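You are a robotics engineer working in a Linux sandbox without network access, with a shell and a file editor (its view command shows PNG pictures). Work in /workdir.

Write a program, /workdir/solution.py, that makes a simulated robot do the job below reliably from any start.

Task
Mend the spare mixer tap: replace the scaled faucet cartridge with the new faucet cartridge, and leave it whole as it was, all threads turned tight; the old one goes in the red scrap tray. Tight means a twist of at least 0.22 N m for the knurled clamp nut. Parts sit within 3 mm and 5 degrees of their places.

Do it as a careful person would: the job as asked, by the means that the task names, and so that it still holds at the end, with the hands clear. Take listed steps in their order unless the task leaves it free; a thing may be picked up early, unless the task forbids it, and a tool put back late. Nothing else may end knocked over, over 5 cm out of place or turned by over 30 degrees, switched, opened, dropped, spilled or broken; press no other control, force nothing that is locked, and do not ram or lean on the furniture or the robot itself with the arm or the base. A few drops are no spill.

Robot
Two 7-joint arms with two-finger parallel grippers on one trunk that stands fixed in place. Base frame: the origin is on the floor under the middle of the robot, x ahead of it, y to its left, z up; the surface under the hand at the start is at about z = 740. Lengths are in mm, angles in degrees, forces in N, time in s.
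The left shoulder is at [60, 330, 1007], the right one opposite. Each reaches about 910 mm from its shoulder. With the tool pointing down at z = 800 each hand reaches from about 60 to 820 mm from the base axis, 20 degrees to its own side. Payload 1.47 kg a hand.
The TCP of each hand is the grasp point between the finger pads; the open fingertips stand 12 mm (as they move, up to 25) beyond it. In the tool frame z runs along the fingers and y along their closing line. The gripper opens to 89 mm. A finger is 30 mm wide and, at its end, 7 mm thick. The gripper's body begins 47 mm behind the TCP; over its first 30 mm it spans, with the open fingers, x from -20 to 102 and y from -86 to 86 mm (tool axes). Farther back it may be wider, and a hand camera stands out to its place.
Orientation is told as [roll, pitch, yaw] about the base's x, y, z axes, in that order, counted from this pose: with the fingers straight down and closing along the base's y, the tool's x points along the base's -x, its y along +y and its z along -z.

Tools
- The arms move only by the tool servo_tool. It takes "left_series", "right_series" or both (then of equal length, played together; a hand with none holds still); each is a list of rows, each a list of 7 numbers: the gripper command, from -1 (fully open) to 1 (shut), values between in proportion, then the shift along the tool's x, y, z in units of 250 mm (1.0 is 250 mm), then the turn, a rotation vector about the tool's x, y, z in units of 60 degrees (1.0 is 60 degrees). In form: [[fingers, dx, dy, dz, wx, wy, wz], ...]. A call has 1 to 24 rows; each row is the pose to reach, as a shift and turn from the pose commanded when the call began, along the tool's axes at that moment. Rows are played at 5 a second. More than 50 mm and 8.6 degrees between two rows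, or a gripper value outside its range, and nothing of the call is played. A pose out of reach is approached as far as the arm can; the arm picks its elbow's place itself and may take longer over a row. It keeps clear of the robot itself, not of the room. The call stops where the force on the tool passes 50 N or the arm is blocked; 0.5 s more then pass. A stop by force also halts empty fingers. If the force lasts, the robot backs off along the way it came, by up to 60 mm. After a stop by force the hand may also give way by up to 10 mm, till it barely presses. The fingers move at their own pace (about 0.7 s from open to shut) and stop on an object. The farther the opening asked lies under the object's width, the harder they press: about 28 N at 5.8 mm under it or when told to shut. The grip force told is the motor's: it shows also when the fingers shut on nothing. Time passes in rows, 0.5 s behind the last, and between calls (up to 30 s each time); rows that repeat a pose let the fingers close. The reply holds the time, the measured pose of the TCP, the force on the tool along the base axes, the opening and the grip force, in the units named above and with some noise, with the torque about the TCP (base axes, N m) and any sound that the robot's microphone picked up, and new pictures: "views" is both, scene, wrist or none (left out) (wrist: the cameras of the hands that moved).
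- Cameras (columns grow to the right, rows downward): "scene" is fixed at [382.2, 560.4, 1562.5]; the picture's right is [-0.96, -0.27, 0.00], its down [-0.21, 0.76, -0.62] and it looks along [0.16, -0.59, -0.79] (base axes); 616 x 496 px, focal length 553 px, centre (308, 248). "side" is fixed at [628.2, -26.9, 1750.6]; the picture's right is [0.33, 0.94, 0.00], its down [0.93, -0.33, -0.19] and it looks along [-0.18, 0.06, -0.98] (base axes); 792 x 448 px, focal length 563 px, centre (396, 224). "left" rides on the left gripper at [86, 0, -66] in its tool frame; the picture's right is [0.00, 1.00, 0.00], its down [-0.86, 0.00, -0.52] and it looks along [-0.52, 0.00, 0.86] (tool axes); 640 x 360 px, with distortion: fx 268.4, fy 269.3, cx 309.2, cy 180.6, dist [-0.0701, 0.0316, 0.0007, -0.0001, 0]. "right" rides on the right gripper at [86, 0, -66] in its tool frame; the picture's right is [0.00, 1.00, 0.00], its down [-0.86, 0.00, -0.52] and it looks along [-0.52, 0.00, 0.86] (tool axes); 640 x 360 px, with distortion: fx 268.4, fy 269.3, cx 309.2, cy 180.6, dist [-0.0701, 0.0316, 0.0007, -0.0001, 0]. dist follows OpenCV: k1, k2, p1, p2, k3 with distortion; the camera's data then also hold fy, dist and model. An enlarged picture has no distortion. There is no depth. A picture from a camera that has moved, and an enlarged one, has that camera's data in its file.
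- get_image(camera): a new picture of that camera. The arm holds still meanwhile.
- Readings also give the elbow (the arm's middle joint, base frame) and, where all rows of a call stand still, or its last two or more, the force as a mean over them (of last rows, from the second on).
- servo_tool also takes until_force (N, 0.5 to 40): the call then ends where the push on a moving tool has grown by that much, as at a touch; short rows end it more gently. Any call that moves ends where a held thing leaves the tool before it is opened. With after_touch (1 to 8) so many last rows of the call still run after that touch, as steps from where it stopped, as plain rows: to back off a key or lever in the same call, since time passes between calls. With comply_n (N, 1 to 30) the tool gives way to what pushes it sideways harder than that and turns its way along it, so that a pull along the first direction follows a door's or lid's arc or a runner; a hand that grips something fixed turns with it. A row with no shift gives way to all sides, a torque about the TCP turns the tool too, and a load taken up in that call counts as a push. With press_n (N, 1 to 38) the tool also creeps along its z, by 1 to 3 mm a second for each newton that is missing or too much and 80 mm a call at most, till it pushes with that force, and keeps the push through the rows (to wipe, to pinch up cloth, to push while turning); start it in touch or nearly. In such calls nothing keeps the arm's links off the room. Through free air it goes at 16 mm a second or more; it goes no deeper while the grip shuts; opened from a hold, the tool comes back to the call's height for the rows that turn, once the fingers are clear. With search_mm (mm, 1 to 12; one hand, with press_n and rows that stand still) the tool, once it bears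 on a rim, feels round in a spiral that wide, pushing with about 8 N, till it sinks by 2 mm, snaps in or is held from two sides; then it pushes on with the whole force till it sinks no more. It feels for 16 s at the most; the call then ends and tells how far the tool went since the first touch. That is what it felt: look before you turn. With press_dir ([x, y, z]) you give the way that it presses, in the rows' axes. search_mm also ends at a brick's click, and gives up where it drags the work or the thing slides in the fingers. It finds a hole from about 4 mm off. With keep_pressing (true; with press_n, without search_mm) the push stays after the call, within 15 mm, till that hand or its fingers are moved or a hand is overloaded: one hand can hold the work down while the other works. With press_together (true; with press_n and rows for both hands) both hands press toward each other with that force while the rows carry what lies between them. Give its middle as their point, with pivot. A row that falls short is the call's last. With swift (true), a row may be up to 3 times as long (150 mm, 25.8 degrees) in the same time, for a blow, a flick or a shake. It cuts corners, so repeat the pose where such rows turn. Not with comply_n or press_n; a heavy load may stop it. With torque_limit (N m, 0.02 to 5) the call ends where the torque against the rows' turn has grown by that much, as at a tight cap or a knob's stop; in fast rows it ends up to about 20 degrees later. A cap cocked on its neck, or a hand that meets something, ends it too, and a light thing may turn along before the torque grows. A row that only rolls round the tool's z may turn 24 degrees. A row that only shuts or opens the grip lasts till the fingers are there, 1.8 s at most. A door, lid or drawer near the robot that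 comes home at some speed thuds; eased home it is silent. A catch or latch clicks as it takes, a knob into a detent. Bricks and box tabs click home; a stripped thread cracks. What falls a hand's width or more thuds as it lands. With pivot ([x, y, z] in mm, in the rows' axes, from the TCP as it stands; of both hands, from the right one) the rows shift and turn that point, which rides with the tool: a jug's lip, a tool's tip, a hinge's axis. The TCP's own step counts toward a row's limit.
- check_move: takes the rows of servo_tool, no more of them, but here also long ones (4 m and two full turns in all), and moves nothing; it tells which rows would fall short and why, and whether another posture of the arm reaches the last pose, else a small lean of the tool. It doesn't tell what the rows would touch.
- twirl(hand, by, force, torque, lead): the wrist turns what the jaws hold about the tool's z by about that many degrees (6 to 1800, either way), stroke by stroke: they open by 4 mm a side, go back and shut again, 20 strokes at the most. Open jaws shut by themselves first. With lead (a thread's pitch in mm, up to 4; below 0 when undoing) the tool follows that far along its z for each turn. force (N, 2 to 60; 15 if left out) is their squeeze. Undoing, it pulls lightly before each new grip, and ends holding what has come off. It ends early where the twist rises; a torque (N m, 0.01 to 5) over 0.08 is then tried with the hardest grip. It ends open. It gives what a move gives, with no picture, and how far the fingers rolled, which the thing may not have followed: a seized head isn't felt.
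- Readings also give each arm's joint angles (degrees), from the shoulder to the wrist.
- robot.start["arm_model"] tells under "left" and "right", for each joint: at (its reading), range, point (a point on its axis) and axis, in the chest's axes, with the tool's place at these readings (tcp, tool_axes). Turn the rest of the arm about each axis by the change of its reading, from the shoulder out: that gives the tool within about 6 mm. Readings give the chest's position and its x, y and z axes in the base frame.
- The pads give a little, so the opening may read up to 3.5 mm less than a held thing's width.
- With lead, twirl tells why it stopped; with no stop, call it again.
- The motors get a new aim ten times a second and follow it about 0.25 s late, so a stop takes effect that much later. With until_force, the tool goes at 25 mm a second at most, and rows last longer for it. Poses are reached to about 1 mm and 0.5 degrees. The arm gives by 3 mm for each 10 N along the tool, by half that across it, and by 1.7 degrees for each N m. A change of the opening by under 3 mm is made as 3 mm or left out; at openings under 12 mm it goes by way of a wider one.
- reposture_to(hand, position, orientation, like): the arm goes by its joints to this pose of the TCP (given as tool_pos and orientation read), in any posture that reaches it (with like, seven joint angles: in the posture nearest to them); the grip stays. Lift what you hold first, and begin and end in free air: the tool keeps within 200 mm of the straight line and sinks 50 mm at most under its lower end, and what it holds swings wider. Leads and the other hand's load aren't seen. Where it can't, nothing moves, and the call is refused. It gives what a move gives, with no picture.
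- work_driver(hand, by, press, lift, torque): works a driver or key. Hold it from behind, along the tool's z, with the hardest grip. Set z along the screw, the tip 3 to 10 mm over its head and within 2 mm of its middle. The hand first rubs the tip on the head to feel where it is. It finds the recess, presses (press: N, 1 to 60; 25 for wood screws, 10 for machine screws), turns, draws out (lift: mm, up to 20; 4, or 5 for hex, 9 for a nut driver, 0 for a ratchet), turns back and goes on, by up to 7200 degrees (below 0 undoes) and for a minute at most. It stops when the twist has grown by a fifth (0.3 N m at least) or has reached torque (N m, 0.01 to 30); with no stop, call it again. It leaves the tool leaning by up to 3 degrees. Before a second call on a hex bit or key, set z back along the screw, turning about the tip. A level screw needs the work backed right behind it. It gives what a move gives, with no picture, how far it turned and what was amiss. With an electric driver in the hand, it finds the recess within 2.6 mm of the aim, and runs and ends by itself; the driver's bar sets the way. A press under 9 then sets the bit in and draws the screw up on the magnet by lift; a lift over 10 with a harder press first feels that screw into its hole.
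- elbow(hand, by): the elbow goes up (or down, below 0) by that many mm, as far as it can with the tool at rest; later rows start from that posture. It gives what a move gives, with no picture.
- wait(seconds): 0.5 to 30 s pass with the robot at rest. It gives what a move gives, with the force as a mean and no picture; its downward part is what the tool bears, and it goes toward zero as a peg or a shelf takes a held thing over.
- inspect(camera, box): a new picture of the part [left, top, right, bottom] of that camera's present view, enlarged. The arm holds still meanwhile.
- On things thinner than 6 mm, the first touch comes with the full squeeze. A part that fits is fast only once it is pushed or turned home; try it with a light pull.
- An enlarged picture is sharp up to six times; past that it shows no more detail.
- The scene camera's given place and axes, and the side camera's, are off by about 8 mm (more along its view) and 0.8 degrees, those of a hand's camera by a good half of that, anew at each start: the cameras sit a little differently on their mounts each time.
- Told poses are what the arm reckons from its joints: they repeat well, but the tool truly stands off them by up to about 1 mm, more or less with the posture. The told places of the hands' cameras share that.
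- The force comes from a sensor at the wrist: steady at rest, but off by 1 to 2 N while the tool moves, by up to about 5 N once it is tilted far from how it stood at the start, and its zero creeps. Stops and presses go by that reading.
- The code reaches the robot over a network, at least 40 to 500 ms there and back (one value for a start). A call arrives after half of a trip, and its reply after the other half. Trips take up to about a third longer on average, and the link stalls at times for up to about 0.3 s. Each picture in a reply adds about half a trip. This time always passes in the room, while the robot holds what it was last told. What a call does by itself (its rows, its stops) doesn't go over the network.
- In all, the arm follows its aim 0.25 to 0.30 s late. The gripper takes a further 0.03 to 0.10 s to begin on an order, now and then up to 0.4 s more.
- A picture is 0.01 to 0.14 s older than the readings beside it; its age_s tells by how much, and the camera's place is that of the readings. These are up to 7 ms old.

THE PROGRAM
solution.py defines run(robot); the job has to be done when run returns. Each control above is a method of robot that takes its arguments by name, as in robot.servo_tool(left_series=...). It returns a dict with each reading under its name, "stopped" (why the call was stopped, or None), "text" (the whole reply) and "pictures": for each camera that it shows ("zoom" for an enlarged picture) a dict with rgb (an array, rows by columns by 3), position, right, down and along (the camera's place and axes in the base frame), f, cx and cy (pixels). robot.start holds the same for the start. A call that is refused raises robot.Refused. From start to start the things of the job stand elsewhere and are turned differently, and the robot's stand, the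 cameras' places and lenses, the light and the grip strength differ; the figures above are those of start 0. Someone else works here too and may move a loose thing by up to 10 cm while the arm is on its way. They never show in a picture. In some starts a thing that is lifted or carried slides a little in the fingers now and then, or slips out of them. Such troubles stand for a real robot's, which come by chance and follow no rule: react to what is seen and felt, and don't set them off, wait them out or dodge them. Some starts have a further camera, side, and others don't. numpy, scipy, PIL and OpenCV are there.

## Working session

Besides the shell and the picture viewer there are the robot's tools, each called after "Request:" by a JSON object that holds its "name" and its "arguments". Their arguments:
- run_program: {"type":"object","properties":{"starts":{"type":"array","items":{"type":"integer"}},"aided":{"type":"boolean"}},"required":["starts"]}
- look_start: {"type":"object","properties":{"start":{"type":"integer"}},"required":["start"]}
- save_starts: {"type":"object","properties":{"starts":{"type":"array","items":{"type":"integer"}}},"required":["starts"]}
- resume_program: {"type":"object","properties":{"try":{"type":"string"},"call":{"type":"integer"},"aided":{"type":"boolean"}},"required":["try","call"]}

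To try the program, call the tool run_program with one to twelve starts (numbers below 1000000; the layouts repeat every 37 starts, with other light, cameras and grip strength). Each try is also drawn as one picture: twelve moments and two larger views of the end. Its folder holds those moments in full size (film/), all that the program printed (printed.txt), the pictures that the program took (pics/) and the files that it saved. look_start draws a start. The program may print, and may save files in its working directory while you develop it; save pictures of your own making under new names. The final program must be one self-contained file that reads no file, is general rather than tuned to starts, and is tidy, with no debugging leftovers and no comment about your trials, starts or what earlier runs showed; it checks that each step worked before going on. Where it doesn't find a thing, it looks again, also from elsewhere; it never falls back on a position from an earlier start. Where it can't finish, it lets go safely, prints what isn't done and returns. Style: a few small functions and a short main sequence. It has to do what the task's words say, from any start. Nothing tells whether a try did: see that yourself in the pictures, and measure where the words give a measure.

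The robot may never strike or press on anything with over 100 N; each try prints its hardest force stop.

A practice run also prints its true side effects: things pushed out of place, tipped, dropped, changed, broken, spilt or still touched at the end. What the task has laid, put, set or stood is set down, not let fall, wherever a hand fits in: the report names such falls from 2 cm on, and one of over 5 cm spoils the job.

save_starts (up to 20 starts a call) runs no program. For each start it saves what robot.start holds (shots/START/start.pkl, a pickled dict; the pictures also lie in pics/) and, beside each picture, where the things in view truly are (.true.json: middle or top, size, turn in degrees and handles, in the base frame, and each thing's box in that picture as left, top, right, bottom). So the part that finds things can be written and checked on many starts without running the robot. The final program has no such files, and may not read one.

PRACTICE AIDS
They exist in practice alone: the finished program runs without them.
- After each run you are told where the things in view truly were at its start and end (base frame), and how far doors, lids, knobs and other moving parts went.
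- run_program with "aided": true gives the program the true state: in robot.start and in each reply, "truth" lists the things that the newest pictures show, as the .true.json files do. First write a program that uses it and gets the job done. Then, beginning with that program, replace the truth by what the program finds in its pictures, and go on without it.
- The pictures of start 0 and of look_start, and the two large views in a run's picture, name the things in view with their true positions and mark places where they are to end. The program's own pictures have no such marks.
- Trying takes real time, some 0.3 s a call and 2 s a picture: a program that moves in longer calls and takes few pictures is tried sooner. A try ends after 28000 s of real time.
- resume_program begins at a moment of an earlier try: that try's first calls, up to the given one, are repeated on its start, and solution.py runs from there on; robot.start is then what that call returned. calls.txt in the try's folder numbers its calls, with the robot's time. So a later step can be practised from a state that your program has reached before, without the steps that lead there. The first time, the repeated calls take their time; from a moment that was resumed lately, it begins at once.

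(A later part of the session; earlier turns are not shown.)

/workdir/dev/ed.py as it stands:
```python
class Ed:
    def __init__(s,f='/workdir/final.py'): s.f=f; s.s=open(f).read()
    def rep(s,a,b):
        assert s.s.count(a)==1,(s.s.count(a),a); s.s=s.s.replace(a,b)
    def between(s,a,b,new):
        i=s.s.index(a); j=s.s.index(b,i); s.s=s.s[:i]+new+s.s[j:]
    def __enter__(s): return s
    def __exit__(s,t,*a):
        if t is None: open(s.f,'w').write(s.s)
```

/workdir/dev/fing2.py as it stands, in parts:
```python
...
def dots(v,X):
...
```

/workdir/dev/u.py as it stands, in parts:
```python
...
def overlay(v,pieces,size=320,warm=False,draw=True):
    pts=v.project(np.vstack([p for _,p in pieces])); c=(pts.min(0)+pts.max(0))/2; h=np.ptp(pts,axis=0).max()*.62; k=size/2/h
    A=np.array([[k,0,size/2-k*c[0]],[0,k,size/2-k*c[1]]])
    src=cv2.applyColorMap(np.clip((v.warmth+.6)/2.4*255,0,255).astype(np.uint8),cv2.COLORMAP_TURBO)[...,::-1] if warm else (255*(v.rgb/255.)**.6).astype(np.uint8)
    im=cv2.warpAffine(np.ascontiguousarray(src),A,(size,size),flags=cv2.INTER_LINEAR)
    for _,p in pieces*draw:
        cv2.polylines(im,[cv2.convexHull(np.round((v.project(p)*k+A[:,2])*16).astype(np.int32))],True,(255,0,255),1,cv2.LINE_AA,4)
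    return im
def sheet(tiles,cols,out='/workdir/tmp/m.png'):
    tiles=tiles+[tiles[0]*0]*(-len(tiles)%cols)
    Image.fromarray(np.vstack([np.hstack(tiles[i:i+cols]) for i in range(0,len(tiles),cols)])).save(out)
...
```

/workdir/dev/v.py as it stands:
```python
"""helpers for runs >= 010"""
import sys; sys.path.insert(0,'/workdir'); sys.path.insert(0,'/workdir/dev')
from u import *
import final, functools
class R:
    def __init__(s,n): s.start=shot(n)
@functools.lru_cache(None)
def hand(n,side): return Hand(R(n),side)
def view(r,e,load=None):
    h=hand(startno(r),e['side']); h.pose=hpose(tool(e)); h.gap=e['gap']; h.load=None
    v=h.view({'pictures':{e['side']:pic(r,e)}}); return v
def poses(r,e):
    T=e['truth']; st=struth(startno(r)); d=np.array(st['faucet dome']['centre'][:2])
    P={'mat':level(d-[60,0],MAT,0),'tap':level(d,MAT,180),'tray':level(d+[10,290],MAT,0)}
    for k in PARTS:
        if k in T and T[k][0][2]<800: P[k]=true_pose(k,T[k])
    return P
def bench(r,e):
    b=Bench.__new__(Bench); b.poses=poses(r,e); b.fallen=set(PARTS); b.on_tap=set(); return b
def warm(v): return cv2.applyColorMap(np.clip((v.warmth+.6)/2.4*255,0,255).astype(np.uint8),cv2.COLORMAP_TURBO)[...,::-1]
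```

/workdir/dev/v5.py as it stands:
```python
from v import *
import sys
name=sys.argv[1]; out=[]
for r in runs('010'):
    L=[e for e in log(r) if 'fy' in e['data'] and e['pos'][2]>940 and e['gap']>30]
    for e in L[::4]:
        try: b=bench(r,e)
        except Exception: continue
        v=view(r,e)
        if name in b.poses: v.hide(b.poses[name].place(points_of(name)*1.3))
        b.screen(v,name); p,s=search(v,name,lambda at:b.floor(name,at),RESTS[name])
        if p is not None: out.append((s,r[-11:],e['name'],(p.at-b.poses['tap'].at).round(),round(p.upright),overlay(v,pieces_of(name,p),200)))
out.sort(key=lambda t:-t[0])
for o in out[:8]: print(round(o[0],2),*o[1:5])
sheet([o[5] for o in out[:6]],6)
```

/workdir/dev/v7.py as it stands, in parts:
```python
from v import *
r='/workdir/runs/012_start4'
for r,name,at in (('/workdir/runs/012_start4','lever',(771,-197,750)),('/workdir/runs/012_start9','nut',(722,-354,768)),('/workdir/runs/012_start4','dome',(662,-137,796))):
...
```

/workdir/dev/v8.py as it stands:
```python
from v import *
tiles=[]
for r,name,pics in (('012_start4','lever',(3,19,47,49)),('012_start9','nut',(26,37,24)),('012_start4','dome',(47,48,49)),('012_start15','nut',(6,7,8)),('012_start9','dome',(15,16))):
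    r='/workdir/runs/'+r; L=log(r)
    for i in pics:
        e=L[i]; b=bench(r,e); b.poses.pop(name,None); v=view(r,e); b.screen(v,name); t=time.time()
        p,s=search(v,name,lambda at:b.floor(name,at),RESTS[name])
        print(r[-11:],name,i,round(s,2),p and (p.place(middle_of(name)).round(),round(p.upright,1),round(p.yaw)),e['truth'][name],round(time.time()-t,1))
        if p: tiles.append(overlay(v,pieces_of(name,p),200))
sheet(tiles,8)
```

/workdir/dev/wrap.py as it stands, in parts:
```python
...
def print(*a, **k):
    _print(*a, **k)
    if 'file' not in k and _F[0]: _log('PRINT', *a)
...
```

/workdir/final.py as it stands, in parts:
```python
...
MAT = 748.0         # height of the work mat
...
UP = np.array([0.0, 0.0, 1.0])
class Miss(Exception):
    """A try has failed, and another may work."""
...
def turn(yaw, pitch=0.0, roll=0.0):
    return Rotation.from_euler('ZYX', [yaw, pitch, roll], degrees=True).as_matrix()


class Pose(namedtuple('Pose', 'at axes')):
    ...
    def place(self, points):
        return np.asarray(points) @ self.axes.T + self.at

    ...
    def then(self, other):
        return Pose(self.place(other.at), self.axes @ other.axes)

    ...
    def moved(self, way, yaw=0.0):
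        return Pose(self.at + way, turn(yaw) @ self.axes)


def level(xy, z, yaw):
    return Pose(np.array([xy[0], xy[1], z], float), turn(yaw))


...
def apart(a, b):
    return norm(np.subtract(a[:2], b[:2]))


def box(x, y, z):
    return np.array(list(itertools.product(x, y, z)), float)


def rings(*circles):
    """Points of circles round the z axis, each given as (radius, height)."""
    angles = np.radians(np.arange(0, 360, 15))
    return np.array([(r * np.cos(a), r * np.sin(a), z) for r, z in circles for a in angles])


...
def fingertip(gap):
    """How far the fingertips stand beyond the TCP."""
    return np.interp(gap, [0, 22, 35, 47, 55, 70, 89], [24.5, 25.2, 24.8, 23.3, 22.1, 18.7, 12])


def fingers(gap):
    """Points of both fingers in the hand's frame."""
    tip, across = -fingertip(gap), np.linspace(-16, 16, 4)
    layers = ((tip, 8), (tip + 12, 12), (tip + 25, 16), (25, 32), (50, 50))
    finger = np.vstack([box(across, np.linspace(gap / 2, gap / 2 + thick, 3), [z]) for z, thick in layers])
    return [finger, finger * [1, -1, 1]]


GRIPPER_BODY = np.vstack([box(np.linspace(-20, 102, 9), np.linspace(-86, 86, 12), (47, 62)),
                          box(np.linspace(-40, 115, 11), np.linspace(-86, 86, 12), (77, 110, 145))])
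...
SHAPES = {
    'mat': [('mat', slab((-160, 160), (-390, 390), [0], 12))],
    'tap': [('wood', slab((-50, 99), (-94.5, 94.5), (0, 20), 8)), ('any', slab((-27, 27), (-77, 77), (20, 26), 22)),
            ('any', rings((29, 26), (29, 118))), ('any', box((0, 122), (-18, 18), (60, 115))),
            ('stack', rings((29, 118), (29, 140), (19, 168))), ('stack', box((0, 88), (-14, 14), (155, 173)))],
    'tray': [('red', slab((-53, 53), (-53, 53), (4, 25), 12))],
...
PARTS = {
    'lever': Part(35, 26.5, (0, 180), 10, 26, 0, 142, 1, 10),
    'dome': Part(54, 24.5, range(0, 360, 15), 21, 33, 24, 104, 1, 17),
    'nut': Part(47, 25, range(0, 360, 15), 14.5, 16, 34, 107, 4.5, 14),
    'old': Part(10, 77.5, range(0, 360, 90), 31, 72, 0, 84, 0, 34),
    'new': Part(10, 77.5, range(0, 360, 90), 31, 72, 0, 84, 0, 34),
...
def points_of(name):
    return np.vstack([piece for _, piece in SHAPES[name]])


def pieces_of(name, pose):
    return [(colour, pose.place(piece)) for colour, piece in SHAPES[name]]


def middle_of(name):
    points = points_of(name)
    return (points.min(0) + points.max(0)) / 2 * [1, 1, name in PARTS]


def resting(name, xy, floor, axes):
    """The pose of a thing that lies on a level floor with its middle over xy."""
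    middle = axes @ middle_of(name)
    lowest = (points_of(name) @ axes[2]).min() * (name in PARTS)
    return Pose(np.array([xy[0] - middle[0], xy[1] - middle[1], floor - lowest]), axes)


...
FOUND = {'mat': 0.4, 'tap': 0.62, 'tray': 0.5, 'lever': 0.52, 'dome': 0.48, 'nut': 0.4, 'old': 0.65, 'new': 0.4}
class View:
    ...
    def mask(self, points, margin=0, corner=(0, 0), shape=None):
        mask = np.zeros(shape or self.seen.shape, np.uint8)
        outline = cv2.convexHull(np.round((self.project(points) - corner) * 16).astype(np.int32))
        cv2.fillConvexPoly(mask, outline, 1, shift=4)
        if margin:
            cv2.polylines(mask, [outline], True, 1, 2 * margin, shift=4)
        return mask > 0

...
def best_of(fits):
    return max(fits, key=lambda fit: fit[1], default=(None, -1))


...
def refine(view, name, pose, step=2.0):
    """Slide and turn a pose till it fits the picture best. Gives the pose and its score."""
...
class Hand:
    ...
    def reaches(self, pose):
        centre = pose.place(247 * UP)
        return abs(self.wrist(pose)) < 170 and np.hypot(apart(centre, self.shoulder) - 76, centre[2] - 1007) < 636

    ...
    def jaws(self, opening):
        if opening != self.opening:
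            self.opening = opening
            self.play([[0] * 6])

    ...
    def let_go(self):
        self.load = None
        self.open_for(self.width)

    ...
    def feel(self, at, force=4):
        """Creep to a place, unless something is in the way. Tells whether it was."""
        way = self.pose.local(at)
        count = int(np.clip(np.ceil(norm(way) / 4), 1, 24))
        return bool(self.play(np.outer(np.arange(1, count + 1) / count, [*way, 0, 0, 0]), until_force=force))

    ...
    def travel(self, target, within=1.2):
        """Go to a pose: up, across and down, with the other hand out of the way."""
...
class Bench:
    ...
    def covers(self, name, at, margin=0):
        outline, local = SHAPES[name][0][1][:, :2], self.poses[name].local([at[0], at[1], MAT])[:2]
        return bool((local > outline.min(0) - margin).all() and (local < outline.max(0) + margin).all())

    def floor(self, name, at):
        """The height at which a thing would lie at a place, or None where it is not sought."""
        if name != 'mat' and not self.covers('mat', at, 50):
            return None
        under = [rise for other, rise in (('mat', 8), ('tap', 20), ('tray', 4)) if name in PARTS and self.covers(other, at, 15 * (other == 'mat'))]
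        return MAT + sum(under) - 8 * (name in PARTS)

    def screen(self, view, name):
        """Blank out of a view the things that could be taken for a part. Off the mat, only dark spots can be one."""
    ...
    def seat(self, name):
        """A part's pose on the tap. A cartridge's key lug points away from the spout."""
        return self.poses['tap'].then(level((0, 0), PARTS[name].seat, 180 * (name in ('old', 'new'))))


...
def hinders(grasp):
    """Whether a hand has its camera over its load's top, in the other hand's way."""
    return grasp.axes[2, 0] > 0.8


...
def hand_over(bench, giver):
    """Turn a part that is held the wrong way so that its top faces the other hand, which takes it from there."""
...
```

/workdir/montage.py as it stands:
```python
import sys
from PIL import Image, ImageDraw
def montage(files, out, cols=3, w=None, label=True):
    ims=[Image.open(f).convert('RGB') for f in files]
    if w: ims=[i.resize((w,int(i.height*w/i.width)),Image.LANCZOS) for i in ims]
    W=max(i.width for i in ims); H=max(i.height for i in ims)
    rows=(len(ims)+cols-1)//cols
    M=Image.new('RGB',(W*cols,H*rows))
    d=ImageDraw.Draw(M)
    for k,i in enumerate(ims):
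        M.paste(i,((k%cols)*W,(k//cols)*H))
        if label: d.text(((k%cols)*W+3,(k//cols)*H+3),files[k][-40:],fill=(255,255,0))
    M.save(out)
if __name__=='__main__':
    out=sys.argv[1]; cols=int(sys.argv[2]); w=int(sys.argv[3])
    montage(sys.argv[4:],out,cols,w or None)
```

View /workdir/tmp/m.png

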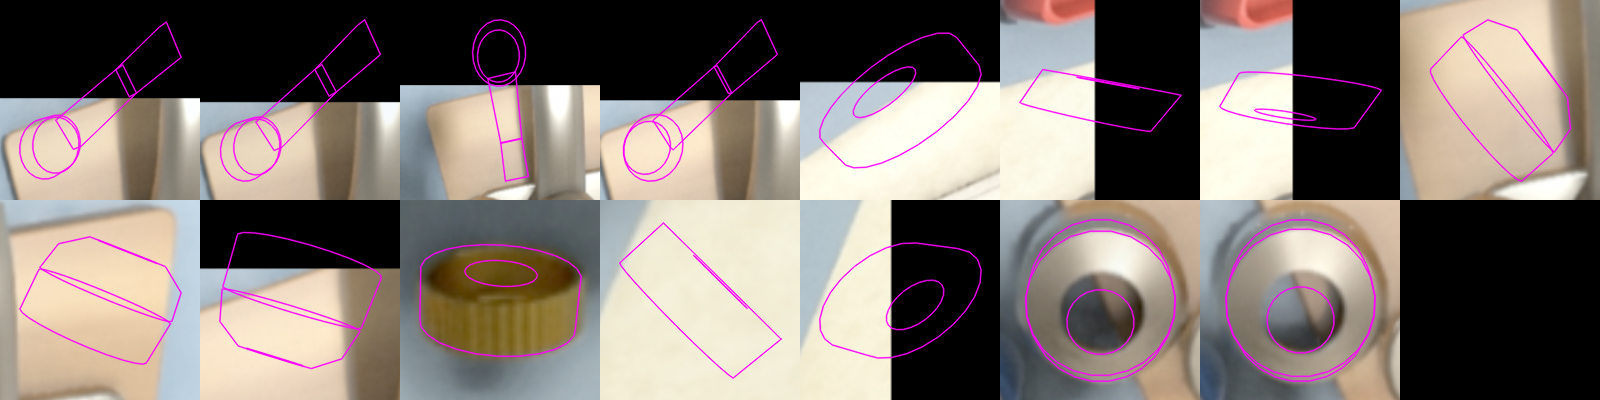

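```bash
cd /workdir; cat > tmp/e3.py <<'E'
import sys; sys.path.insert(0,'/workdir/dev')
from ed import Ed
with Ed() as e:
    e.between("    def screen(self, view, name):","        for other, pose in self.poses.items():",'''    def screen(self, view, name):
        """Blank out of a view the things that could be taken for a part."""
        mat, (_, base) = self.poses['mat'], pieces_of('tap', self.poses['tap'])[0]
        view.seen *= view.mask(mat.place(box((-260, 175), (-490, 490), [0])))
        view.on_pale_ground(~view.mask(mat.place(points_of('mat'))) | view.mask(base))
''')
    e.rep('''    def match(self, pieces''','''    def on_pale_ground(self, ground):
        """Where the ground is much of the parts' own colour, only dark spots count."""
        dip = cv2.morphologyEx(self.light, cv2.MORPH_BLACKHAT, np.ones((71, 71)))
        dark = np.clip((dip - 0.2) / 0.1, -1, 1)
        for colour, most in (('metal', dark), ('khaki', dark), ('wall', dark.clip(0)), ('brass', (self.warmth - 1.2) / 0.08)):
            self.maps[colour][ground] = np.minimum(self.maps[colour], most).clip(-1)[ground]

    def match(self, pieces''')
E
python tmp/e3.py; cd dev; python v8.py; cat > /tmp/a.py <<'E'
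import sys; sys.path.insert(0,'/workdir/dev')
from v import *
r='/workdir/runs/012_start4'; e=log(r)[3]; b=bench(r,e); b.poses.pop('lever',None); v=view(r,e); b.screen(v,'lever')
T=[]
for roll in (90,-90):
  for f in (748,742):
    p,s=refine(v,'lever',resting('lever',(771,-197),f,turn(32,0,roll))); print(s,p.at,p.yaw); T.append(overlay(v,pieces_of('lever',p),300))
v.rgb=np.repeat(((v.maps['metal']*v.seen+1)*127).astype(np.uint8)[...,None],3,2); T.append(overlay(v,pieces_of('lever',p),300)); sheet(T,5,'/workdir/tmp/m2.png')
E
python /tmp/a.py
```

```text
/012_start4 lever 3 0.25 (array([ 775., -199.,  761.]), np.float64(-1.0), 126) [[771.0, -197.0, 759.0], 122.0, 88] 2.6
/012_start4 lever 19 0.25 (array([ 780., -198.,  753.]), np.float64(-1.0), 123) [[771.0, -197.0, 759.0], 122.0, 88] 2.5
/012_start4 lever 47 0.31 (array([ 788., -187.,  753.]), np.float64(-1.0), 160) [[771.0, -197.0, 759.0], 122.0, 88] 2.3
/012_start4 lever 49 0.23 (array([ 774., -200.,  761.]), np.float64(-1.0), 120) [[771.0, -197.0, 759.0], 122.0, 88] 2.7
/012_start9 nut 26 0.25 (array([ 718., -350.,  771.]), np.float64(0.0), -48) [[722.0, -354.0, 768.0], -176.0, 111] 0.4
/012_start9 nut 37 0.18 (array([ 724., -363.,  763.]), np.float64(0.0), -138) [[722.0, -354.0, 768.0], -176.0, 111] 0.4
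/012_start9 nut 24 0.17 (array([ 719., -358.,  771.]), np.float64(0.0), -141) [[722.0, -354.0, 768.0], -176.0, 111] 0.4
/012_start4 dome 47 0.14 (array([ 753., -166.,  775.]), np.float64(0.0), -88) [[662.0, -137.0, 796.0], -5.0, 21] 0.9
/012_start4 dome 48 0.21 (array([ 663., -131.,  795.]), np.float64(0.0), 100) [[662.0, -137.0, 796.0], -5.0, 21] 0.8
/012_start4 dome 49 0.19 (array([ 673., -142.,  795.]), np.float64(0.0), -78) [[662.0, -137.0, 796.0], -5.0, 21] 0.9
012_start15 nut 6 0.65 (array([450., 110., 771.]), np.float64(0.0), 176) [[451.0, 112.0, 772.0], -89.0, 90] 0.4
012_start15 nut 7 0.53 (array([450., 111., 771.]), np.float64(0.0), 6) [[451.0, 112.0, 772.0], -89.0, 90] 0.5
012_start15 nut 8 0.66 (array([451., 111., 771.]), np.float64(0.0), 174) [[451.0, 112.0, 772.0], -89.0, 90] 0.5
/012_start9 dome 15 0.37 (array([ 572., -268.,  764.]), np.float64(1.0), 0) [[563.0, -262.0, 786.0], -8.0, 0] 0.8
/012_start9 dome 16 0.35 (array([ 565., -265.,  784.]), np.float64(1.0), 0) [[563.0, -262.0, 786.0], -8.0, 0] 0.7
0.005740590894779567 [ 755.89953723 -210.32825224  765.5       ] 63.999999999999986
0.16875034481972576 [ 761.57330423 -154.64442035  759.5       ] -24.000000000000007
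0.22155855618990383 [ 745.18380044 -186.49743288  765.5       ] -16.00000000000001
0.2248415351855623 [ 748.43380044 -186.24743288  759.5       ] -16.00000000000001
```

View /workdir/tmp/m2.png

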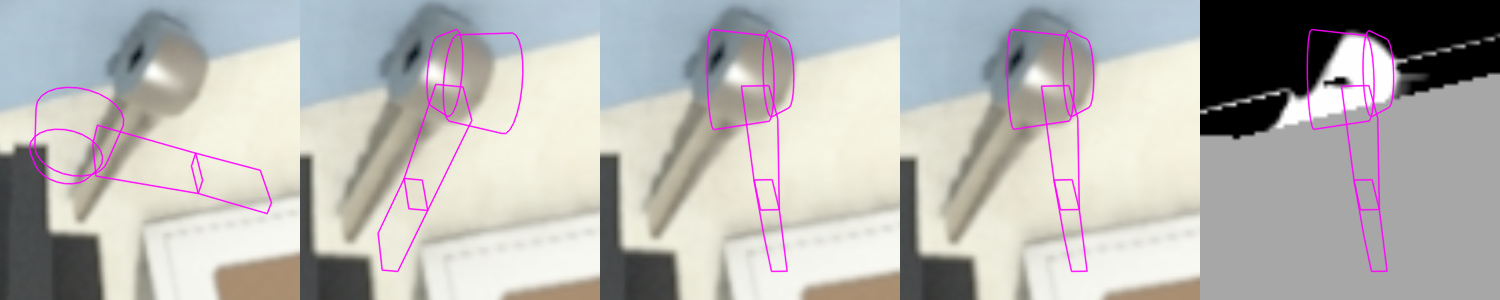

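```bash
cd /workdir; cat > tmp/e4.py <<'E'
import sys; sys.path.insert(0,'/workdir/dev')
from ed import Ed
with Ed() as e:
    e.between("    def floor(self, name, at):","        for other, pose in self.poses.items():",'''    def floor(self, name, at):
        """The height at which a thing would lie at a place, or None where it is not sought."""
        if name not in PARTS:
            return MAT if name == 'mat' or self.covers('mat', at) else None
        if self.covers('mat', at, 50) and at[0] < self.poses['mat'].at[0] + 175:
            return MAT - 8 + sum(rise for under, rise in (('mat', 8), ('tap', 20), ('tray', 4)) if self.covers(under, at))

    def screen(self, view, name):
        """Blank out of a view the things that could be taken for a part."""
        mat, base = (self.poses[ground].place(SHAPES[ground][0][1]) for ground in ('mat', 'tap'))
        view.on_pale_ground(~view.mask(mat) | (view.mask(base) & view.glaring))
''')
    e.rep("self.light, self.seen = logs.mean(2), np.ones_like(red)","self.light, self.glaring, self.seen = logs.mean(2), glare > -1, np.ones_like(red)")
E
python tmp/e4.py; cd dev; python v8.py; (for n in lever dome; do echo $n; python v5.py $n; cp ../tmp/m.png ../tmp/f_$n.png; done > /tmp/o1 2>&1) ; cat /tmp/o1
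```

```text
/012_start4 lever 3 0.47 (array([ 783., -197.,  753.]), np.float64(-1.0), 130) [[771.0, -197.0, 759.0], 122.0, 88] 3.2
/012_start4 lever 19 0.46 (array([ 774., -191.,  749.]), np.float64(0.9), -40) [[771.0, -197.0, 759.0], 122.0, 88] 3.4
/012_start4 lever 47 0.54 (array([ 781., -197.,  753.]), np.float64(-1.0), 141) [[771.0, -197.0, 759.0], 122.0, 88] 2.7
/012_start4 lever 49 0.48 (array([ 783., -195.,  753.]), np.float64(-1.0), 132) [[771.0, -197.0, 759.0], 122.0, 88] 3.3
/012_start9 nut 26 0.62 (array([ 723., -363.,  763.]), np.float64(0.0), 90) [[722.0, -354.0, 768.0], -176.0, 111] 0.4
/012_start9 nut 37 0.08 (array([ 725., -357.,  763.]), np.float64(0.0), 52) [[722.0, -354.0, 768.0], -176.0, 111] 0.4
/012_start9 nut 24 0.09 (array([ 727., -356.,  763.]), np.float64(0.0), 56) [[722.0, -354.0, 768.0], -176.0, 111] 0.4
/012_start4 dome 47 0.31 (array([ 610., -114.,  795.]), np.float64(0.0), 10) [[662.0, -137.0, 796.0], -5.0, 21] 1.1
/012_start4 dome 48 0.22 (array([ 706., -137.,  775.]), np.float64(0.0), 48) [[662.0, -137.0, 796.0], -5.0, 21] 0.9
/012_start4 dome 49 0.23 (array([ 626., -151.,  795.]), np.float64(0.0), 104) [[662.0, -137.0, 796.0], -5.0, 21] 1.1
012_start15 nut 6 0.65 (array([450., 110., 771.]), np.float64(0.0), 176) [[451.0, 112.0, 772.0], -89.0, 90] 0.5
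012_start15 nut 7 0.53 (array([450., 111., 771.]), np.float64(0.0), 6) [[451.0, 112.0, 772.0], -89.0, 90] 0.7
012_start15 nut 8 0.66 (array([451., 111., 771.]), np.float64(0.0), 174) [[451.0, 112.0, 772.0], -89.0, 90] 0.8
/012_start9 dome 15 0.45 (array([ 572., -268.,  764.]), np.float64(1.0), 0) [[563.0, -262.0, 786.0], -8.0, 0] 0.9
/012_start9 dome 16 0.42 (array([ 571., -268.,  764.]), np.float64(1.0), 0) [[563.0, -262.0, 786.0], -8.0, 0] 0.8
lever
0.82 /010_start6 p020.png [-265.  467.   19.] -1
0.8 /010_start0 p015.png [-273. -468.   19.] -1
0.79 /010_start0 p008.png [-295.  388.   19.] -1
0.76 /010_start7 p015.png [-266. -486.   19.] -1
0.74 010_start13 p008.png [-242.  486.   10.] 0
0.74 /010_start7 p033.png [-270.  443.   19.] -1
0.73 /010_start6 p033.png [-277. -455.   -2.] 1
0.72 /010_start7 p004.png [-266.  368.   -2.] 1
dome
0.74 /010_start7 p008.png [-285.  400.   19.] 0
0.59 /010_start0 p015.png [-290. -429.   19.] 0
0.59 /010_start7 p004.png [-283.  347.   19.] 0
0.57 /010_start6 p044.png [-267.  381.   19.] 0
0.56 010_start18 p008.png [-254. -411.   19.] 0
0.56 /010_start7 p071.png [-101.  108.   27.] 0
0.56 /010_start7 p061.png [-138. -429.   19.] 0
0.54 010_start18 p004.png [-198. -408.   19.] 0
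```

```bash
cd /workdir; cat > tmp/e5.py <<'E'
import sys; sys.path.insert(0,'/workdir/dev')
from ed import Ed
with Ed() as e:
    e.between("    def covers(self, name, at","        for other, pose in self.poses.items():",'''    def covers(self, name, at):
        outline, local = SHAPES[name][0][1][:, :2], self.poses[name].local([at[0], at[1], MAT])[:2]
        return bool((local > outline.min(0)).all() and (local < outline.max(0)).all())

    def floor(self, name, at):
        """The height at which a thing would lie at a place, or None where it is not sought."""
        if name != 'mat' and not (self.covers('mat', at) or self.covers('mat', [at[0] - 15, at[1]])):
            return None
        under = [rise for other, rise in (('tap', 20), ('tray', 4)) if name in PARTS and self.covers(other, at)]
        return MAT + sum(under)

    def screen(self, view, name):
        """Blank out of a view what could be taken for a part: the other things, and the table but for a strip behind the mat."""
        mat, base = (self.poses[ground].place(SHAPES[ground][0][1]) for ground in ('mat', 'tap'))
        view.seen *= view.mask(np.vstack([mat, mat + [55, 0, 0]]))
        view.on_pale_ground(~view.mask(mat) | (view.mask(base) & view.glaring))
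''')
E
python tmp/e5.py; cd dev; python v8.py; (for n in lever old; do echo $n; python v5.py $n|head -5; done > /tmp/o1 2>&1) & (sleep 5; for n in new nut dome; do echo $n; python v5.py $n | head -5;  done > /tmp/o2 2>&1); wait; cat /tmp/o1 /tmp/o2
```

```text
/012_start4 lever 3 0.45 (array([ 777., -198.,  761.]), np.float64(-1.0), 133) [[771.0, -197.0, 759.0], 122.0, 88] 2.7
/012_start4 lever 19 0.46 (array([ 778., -197.,  761.]), np.float64(-1.0), 133) [[771.0, -197.0, 759.0], 122.0, 88] 2.9
/012_start4 lever 47 0.51 (array([ 778., -196.,  761.]), np.float64(-1.0), 140) [[771.0, -197.0, 759.0], 122.0, 88] 2.7
/012_start4 lever 49 0.46 (array([ 776., -196.,  761.]), np.float64(-1.0), 132) [[771.0, -197.0, 759.0], 122.0, 88] 3.2
/012_start9 nut 26 0.58 (array([ 718., -363.,  771.]), np.float64(0.0), 88) [[722.0, -354.0, 768.0], -176.0, 111] 0.3
/012_start9 nut 37 0.06 (array([ 722., -354.,  771.]), np.float64(0.0), -127) [[722.0, -354.0, 768.0], -176.0, 111] 0.3
/012_start9 nut 24 0.03 (array([ 720., -351.,  771.]), np.float64(0.0), 51) [[722.0, -354.0, 768.0], -176.0, 111] 0.3
/012_start4 dome 47 0.31 (array([ 610., -114.,  795.]), np.float64(0.0), 10) [[662.0, -137.0, 796.0], -5.0, 21] 1.0
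/012_start4 dome 48 0.22 (array([ 706., -137.,  775.]), np.float64(0.0), 48) [[662.0, -137.0, 796.0], -5.0, 21] 0.8
/012_start4 dome 49 0.23 (array([ 626., -151.,  795.]), np.float64(0.0), 104) [[662.0, -137.0, 796.0], -5.0, 21] 1.0
012_start15 nut 6 0.65 (array([450., 110., 771.]), np.float64(0.0), 176) [[451.0, 112.0, 772.0], -89.0, 90] 0.4
012_start15 nut 7 0.53 (array([450., 111., 771.]), np.float64(0.0), 6) [[451.0, 112.0, 772.0], -89.0, 90] 0.5
012_start15 nut 8 0.66 (array([451., 111., 771.]), np.float64(0.0), 174) [[451.0, 112.0, 772.0], -89.0, 90] 0.5
/012_start9 dome 15 0.45 (array([ 572., -268.,  764.]), np.float64(1.0), 0) [[563.0, -262.0, 786.0], -8.0, 0] 0.8
/012_start9 dome 16 0.42 (array([ 571., -268.,  764.]), np.float64(1.0), 0) [[563.0, -262.0, 786.0], -8.0, 0] 0.7
lever
0.66 /010_start7 p071.png [-115.   52.    6.] 1
0.53 /010_start0 p027.png [ 109. -198.   27.] -1
0.51 /010_start6 p004.png [  84. -259.   18.] 0
0.42 010_start18 p052.png [-43.  39.  26.] 1
0.35 010_start13 p015.png [-31. -83.  38.] 0
old
0.69 /010_start7 p071.png [122.  97.  18.] 0
0.63 /010_start0 p027.png [ 123. -183.   18.] 0
0.31 /010_start6 p004.png [  91. -179.   18.] 0
0.22 010_start18 p034.png [ 91. -42.  18.] 0
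0.22 /010_start0 p004.png [ 180. -197.   18.] 0
new
Traceback (most recent call last):
  File "/workdir/dev/v5.py", line 15, in <module>
    sheet([o[5] for o in out[:6]],6)
    ~~~~~^^^^^^^^^^^^^^^^^^^^^^^^^^^
  File "/workdir/dev/u.py", line 24, in sheet
    tiles=tiles+[tiles[0]*0]*(-len(tiles)%cols)
                 ~~~~~^^^
IndexError: list index out of range
nut
0.23 /010_start7 p071.png [-81.  25.  43.] 0
0.23 /010_start7 p008.png [-42.  54.  43.] 0
0.2 010_start18 p000.png [  72. -391.   23.] 0
0.19 /010_start7 p112.png [-40.  11.  43.] 0
0.18 /010_start6 p051.png [-58.  60.  43.] 0
dome
0.56 /010_start7 p071.png [-101.  108.   27.] 0
0.53 /010_start0 p027.png [ 120. -212.   27.] 0
0.45 010_start18 p052.png [-38.  27.  47.] 0
0.35 /010_start6 p008.png [-82.  58.  47.] 0
0.33 /010_start7 p061.png [ -38. -106.   47.] 0
```

```bash
cd /workdir; python montage.py tmp/m.png 3 640 runs/010_start7/p071.png runs/010_start0/p027.png runs/010_start6/p004.png
```

```text
(no output)
```

View /workdir/tmp/m.png

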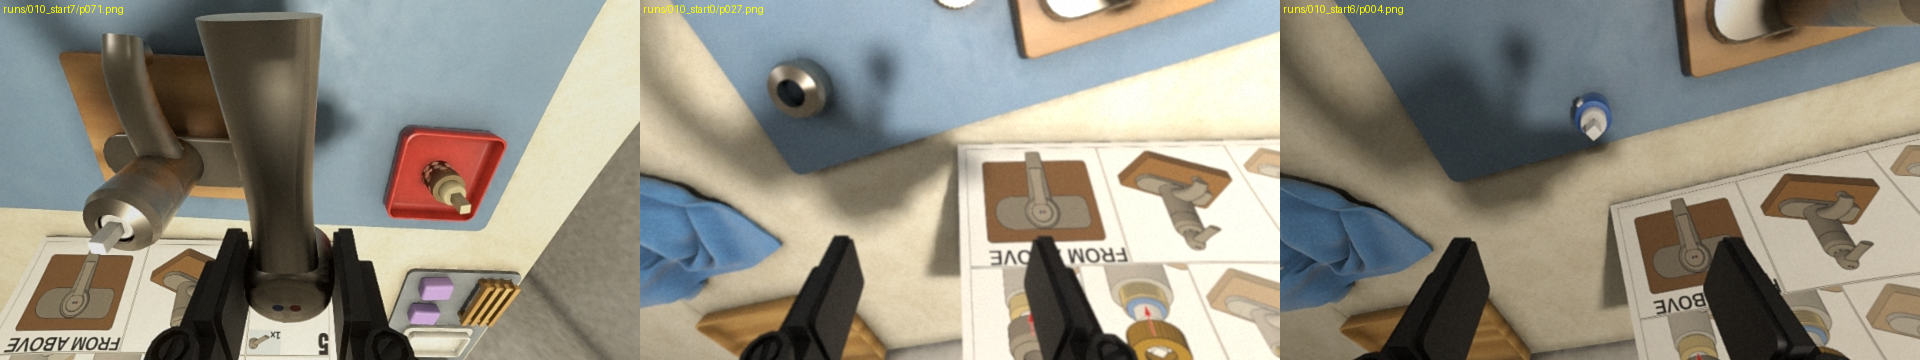

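```bash
cd /workdir; cat > tmp/e6.py <<'E'
import sys; sys.path.insert(0,'/workdir/dev')
from ed import Ed
with Ed() as e:
    e.between("    def on_pale_ground","    def match(self, pieces","")
    e.rep("self.light, self.glaring, self.seen = logs.mean(2), glare > -1, np.ones_like(red)","self.glaring, self.seen = glare > -1, np.ones_like(red)")
    e.rep("not (self.covers('mat', at) or self.covers('mat', [at[0] - 15, at[1]]))","not self.covers('mat', at)")
    e.between("    def screen(self, view, name):","        for other, pose in self.poses.items():",'''    def screen(self, view, name):
        """Blank out of a view what could be taken for a part: the table, glare on the tap's base and the other things."""
        mat, base = (view.mask(self.poses[ground].place(SHAPES[ground][0][1])) for ground in ('mat', 'tap'))
        view.seen *= mat & ~(base & view.glaring)
''')
    e.rep("""        self.seated = {}      ""","""        self.bars = dict(FOUND)                             # lowered for a part each time that it is sought in vain
        self.seated = {}      """)
    e.rep("if score < FOUND[name] + 0.1 or","if score < FOUND[name] + 0.1 or")
    e.rep("""        if score > FOUND[name]:
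            self.poses[name] = pose
        return score > FOUND[name]
""","""        if score > self.bars[name]:
            self.poses[name] = pose
        return score > self.bars[name]
""")
    e.rep("""            self.on_tap |= self.fallen & {name}
""","""            self.on_tap |= self.fallen & {name}
            self.bars[name] *= 0.7
""")
    e.rep("if score < 0.25 or apart(pose.at","if score < self.bars[name] / 2 or apart(pose.at")
    e.between("    def room(self, points, but","    def free_spot",'''    def room(self, points, but=None):
        """The least distance from points to the things that rise above the lowest, and to the leaflet behind the mat."""
        least = (self.poses['mat'].at[0] + 170 + 0.55 * (points[:, 2] - 740) - points[:, 0]).min()
        for name, pose in [*self.poses.items(), *((name, self.seat(name)) for name in self.on_tap)]:
            frame = level(pose.at, 0, pose.yaw)
            local = frame.local(points)
            for colour, piece in pieces_of(name, pose):
                low, high = frame.local(piece).min(0), frame.local(piece).max(0)
                if name != but and colour not in ('mat', 'stack') and high[2] > points[:, 2].min():
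                    outside = np.maximum((low - local) * [1, 1, 0], local - high)
                    within_rim = (-outside[:, :2].max(1) - 4) * (name == 'tray')
                    least = min(least, np.maximum(norm(outside.clip(0), axis=1), within_rim).min())
        return least

    def elbow_room(self, hand, name, pose, gap):
        """The room that a hand has at a pose by a part; none if it cannot get there. The fingers need less than the body."""
        body, tips = pose.place(GRIPPER_BODY), pose.place(np.vstack(fingers(gap)))
        return min(self.room(body, name), self.room(tips, name) + 3) if hand.reaches(pose) else 0

''')
    e.rep("self.elbow_room(hand, name, pose.then(hand.grasp), hand.width), 120 - abs(x), 35)","self.elbow_room(hand, name, pose.then(hand.grasp), hand.width + PLAY), 120 - abs(x), 35)")
    e.rep("room - 0.03 * apart(at, self.poses['tap'].at) - 15 * shared)","room - 0.03 * apart(at, self.poses['tap'].at) - 0.05 * abs(x) - 15 * shared)")
    e.rep("bench.elbow_room(hand, 'new', eye, 10) < 10","bench.elbow_room(hand, 'new', eye, hand.gap) < 10")
    e.rep("pose.then(grasp).moved(0, by), width)","pose.then(grasp).moved(0, by), width + PLAY)")
    e.rep("self.jaws(width + 26)","self.jaws(width + PLAY)")
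    e.rep("PITCH = 1.5 ","PLAY = 26.0         # the jaws open this much wider than a part\nPITCH = 1.5 ")
    e.rep("""        right_way = np.ptp(view.warmth[view.mask(pose.place(rings((8, part.height * (pose.upright > 0)))))]) > 0.5
""","""        dots = cv2.morphologyEx(view.redness, cv2.MORPH_TOPHAT, np.ones((13, 13)))
        right_way = dots[view.mask(pose.place(rings((32, part.height * (pose.upright > 0)))))].max() > 0.45
""")
    e.rep("The lever has two coloured dots on top,","The lever has a red dot on top,")
    e.rep("""    if room(grasp) < 4:
        raise Miss('there is no room for the hand')
""","""    if room(grasp) < 4:
        push_clear(bench, hand, name)
        raise Miss('there was no room to take it')
""")
    e.rep('''def pick_up(bench, hand, name, sure=False):''','''def push_clear(bench, hand, name):
    """Push a part with the shut fingers toward more room, along the mat or over the edge of the tap's base."""
    pose, choices = bench.poses[name], []
    points, middle = pose.place(points_of(name)), pose.place(middle_of(name))
    for way in rings((1, 0)):
        gain = min(bench.room(points + 15 * way, name) + 20, bench.room(points + 55 * way, name), 40)
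        behind = middle + way * (min((points - middle) @ way) - 22)
        for yaw, tips, _ in box(range(0, 360, 30), (MAT + 4, MAT + 23), [0]):
            start = level(behind, tips + fingertip(0), yaw)
            if points[:, 2].min() < tips < points[:, 2].max() - 3 and bench.covers('mat', middle + 90 * way):
                room = min(bench.elbow_room(hand, name, start.moved(by * way), 0) for by in (0, 35, 70))
                choices += [((start, way), gain + min(room, 15) - 0.1 * tips)] * bool(room > 4)
    if choices:
        start, way = best_of(choices)[0]
        hand.jaws(0)
        hand.travel(start.moved(45 * UP), 3)
        hand.feel(start.at, 5)
        hand.feel(hand.pose.at + 70 * way, 8)
        hand.feel(hand.pose.at - 8 * way)
        bench.fallen.add(name)


def pick_up(bench, hand, name, sure=False):''')
    e.rep("""    if not hand.feel(target.at - 15 * UP) or hand.pose.at[2] > target.at[2] + 24:
        raise Miss('the place is not as it looked')
    hand.let_go()
""","""    if not hand.feel(target.at - 15 * UP):
        raise Miss('there is nothing under it')
    if hand.pose.at[2] > target.at[2] + 20:
        hand.feel(target.at + 5 * UP, 10)
        bench.fallen.add(name)
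    hand.let_go()
""")
    e.rep('''"""Set a hand's load down by feel."""''','''"""Set a hand's load down by feel. One that touches early hangs askew, and a light push turns it flat."""''')
    e.rep("""        if finder.grasp.upright < 0.8 and not hinders(finder.grasp):
            hand_over(bench, finder)
        elif finder.grasp.upright > 0.8 and finder is hand:
            return
""","""        fit_for_use = finder.grasp.upright > 0.8 or name == 'old'
        if fit_for_use and finder is hand:
            return
        if not fit_for_use and not hinders(finder.grasp):
            hand_over(bench, finder)
""")
    e.rep("    if hand.load != name or hand.grasp.upright < 0.8:","    if hand.load != name:")
    e.rep("for attempt in range(8):","for attempt in range(12):")
    e.rep("eight tries","twelve tries")
E
python tmp/e6.py; sed -i 's/b.fallen=set(PARTS); b.on_tap=set(); return b/b.fallen=set(PARTS); b.on_tap=set(); b.bars=dict(FOUND); return b/' dev/v.py; cd dev; python v8.py; (for n in lever old; do echo $n; python v5.py $n|head -5; done > /tmp/o1 2>&1) & (sleep 5; for n in nut dome; do echo $n; python v5.py $n | head -5;  done > /tmp/o2 2>&1); wait; cat /tmp/o1 /tmp/o2
```

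```text
/012_start4 lever 3 0.27 (array([ 500., -445.,  766.]), np.float64(0.0), 11) [[771.0, -197.0, 759.0], 122.0, 88] 2.9
/012_start4 lever 19 0.38 (array([ 552., -122.,  766.]), np.float64(0.0), -98) [[771.0, -197.0, 759.0], 122.0, 88] 3.5
/012_start4 lever 47 0.3 (array([579., -99., 777.]), np.float64(0.9), 172) [[771.0, -197.0, 759.0], 122.0, 88] 2.7
/012_start4 lever 49 0.28 (array([ 497., -444.,  766.]), np.float64(0.0), 9) [[771.0, -197.0, 759.0], 122.0, 88] 2.9
/012_start9 nut 26 -1 None [[722.0, -354.0, 768.0], -176.0, 111] 0.1
/012_start9 nut 37 -1 None [[722.0, -354.0, 768.0], -176.0, 111] 0.1
/012_start9 nut 24 0.03 (array([ 660., -196.,  756.]), np.float64(-1.0), 0) [[722.0, -354.0, 768.0], -176.0, 111] 0.3
/012_start4 dome 47 0.31 (array([ 610., -114.,  795.]), np.float64(0.0), 10) [[662.0, -137.0, 796.0], -5.0, 21] 0.9
/012_start4 dome 48 0.22 (array([ 706., -137.,  775.]), np.float64(0.0), 48) [[662.0, -137.0, 796.0], -5.0, 21] 0.7
/012_start4 dome 49 0.21 (array([ 612., -123.,  795.]), np.float64(0.0), 14) [[662.0, -137.0, 796.0], -5.0, 21] 0.9
012_start15 nut 6 0.65 (array([450., 110., 771.]), np.float64(0.0), 176) [[451.0, 112.0, 772.0], -89.0, 90] 0.3
012_start15 nut 7 0.53 (array([450., 111., 771.]), np.float64(0.0), 6) [[451.0, 112.0, 772.0], -89.0, 90] 0.5
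012_start15 nut 8 0.66 (array([451., 111., 771.]), np.float64(0.0), 174) [[451.0, 112.0, 772.0], -89.0, 90] 0.5
/012_start9 dome 15 0.53 (array([ 572., -268.,  764.]), np.float64(1.0), 0) [[563.0, -262.0, 786.0], -8.0, 0] 0.8
/012_start9 dome 16 0.51 (array([ 571., -268.,  764.]), np.float64(1.0), 0) [[563.0, -262.0, 786.0], -8.0, 0] 0.7
lever
0.66 /010_start7 p071.png [-115.   52.    6.] 1
0.5 010_start18 p052.png [-45.  39.  26.] 1
0.36 /010_start6 p008.png [ 107. -379.   18.] 0
0.36 /010_start0 p008.png [  78. -293.    6.] 1
0.35 /010_start7 p027.png [-41. -67.  18.] 0
old
0.71 /010_start7 p071.png [ 63. 145.  18.] 0
0.22 /010_start6 p044.png [ 91. 228.  22.] 0
0.19 /010_start6 p000.png [ 64. -44.  18.] 0
0.18 010_start18 p000.png [ 102. -396.   18.] 0
0.15 /010_start6 p020.png [ 105. -182.   18.] 0
nut
0.23 /010_start7 p071.png [-81.  25.  43.] 0
0.23 /010_start7 p008.png [-42.  54.  43.] 0
0.19 /010_start7 p112.png [-40.  11.  43.] 0
0.18 /010_start6 p051.png [-58.  60.  43.] 0
0.18 /010_start6 p012.png [-46.  41.  43.] 0
dome
0.56 /010_start7 p071.png [-101.  108.   27.] 0
0.43 010_start18 p052.png [-63.  55.  47.] 0
0.35 /010_start6 p008.png [-82.  58.  47.] 0
0.33 /010_start7 p061.png [ -38. -106.   47.] 0
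0.33 /010_start6 p069.png [-77.  63.  47.] 0
```

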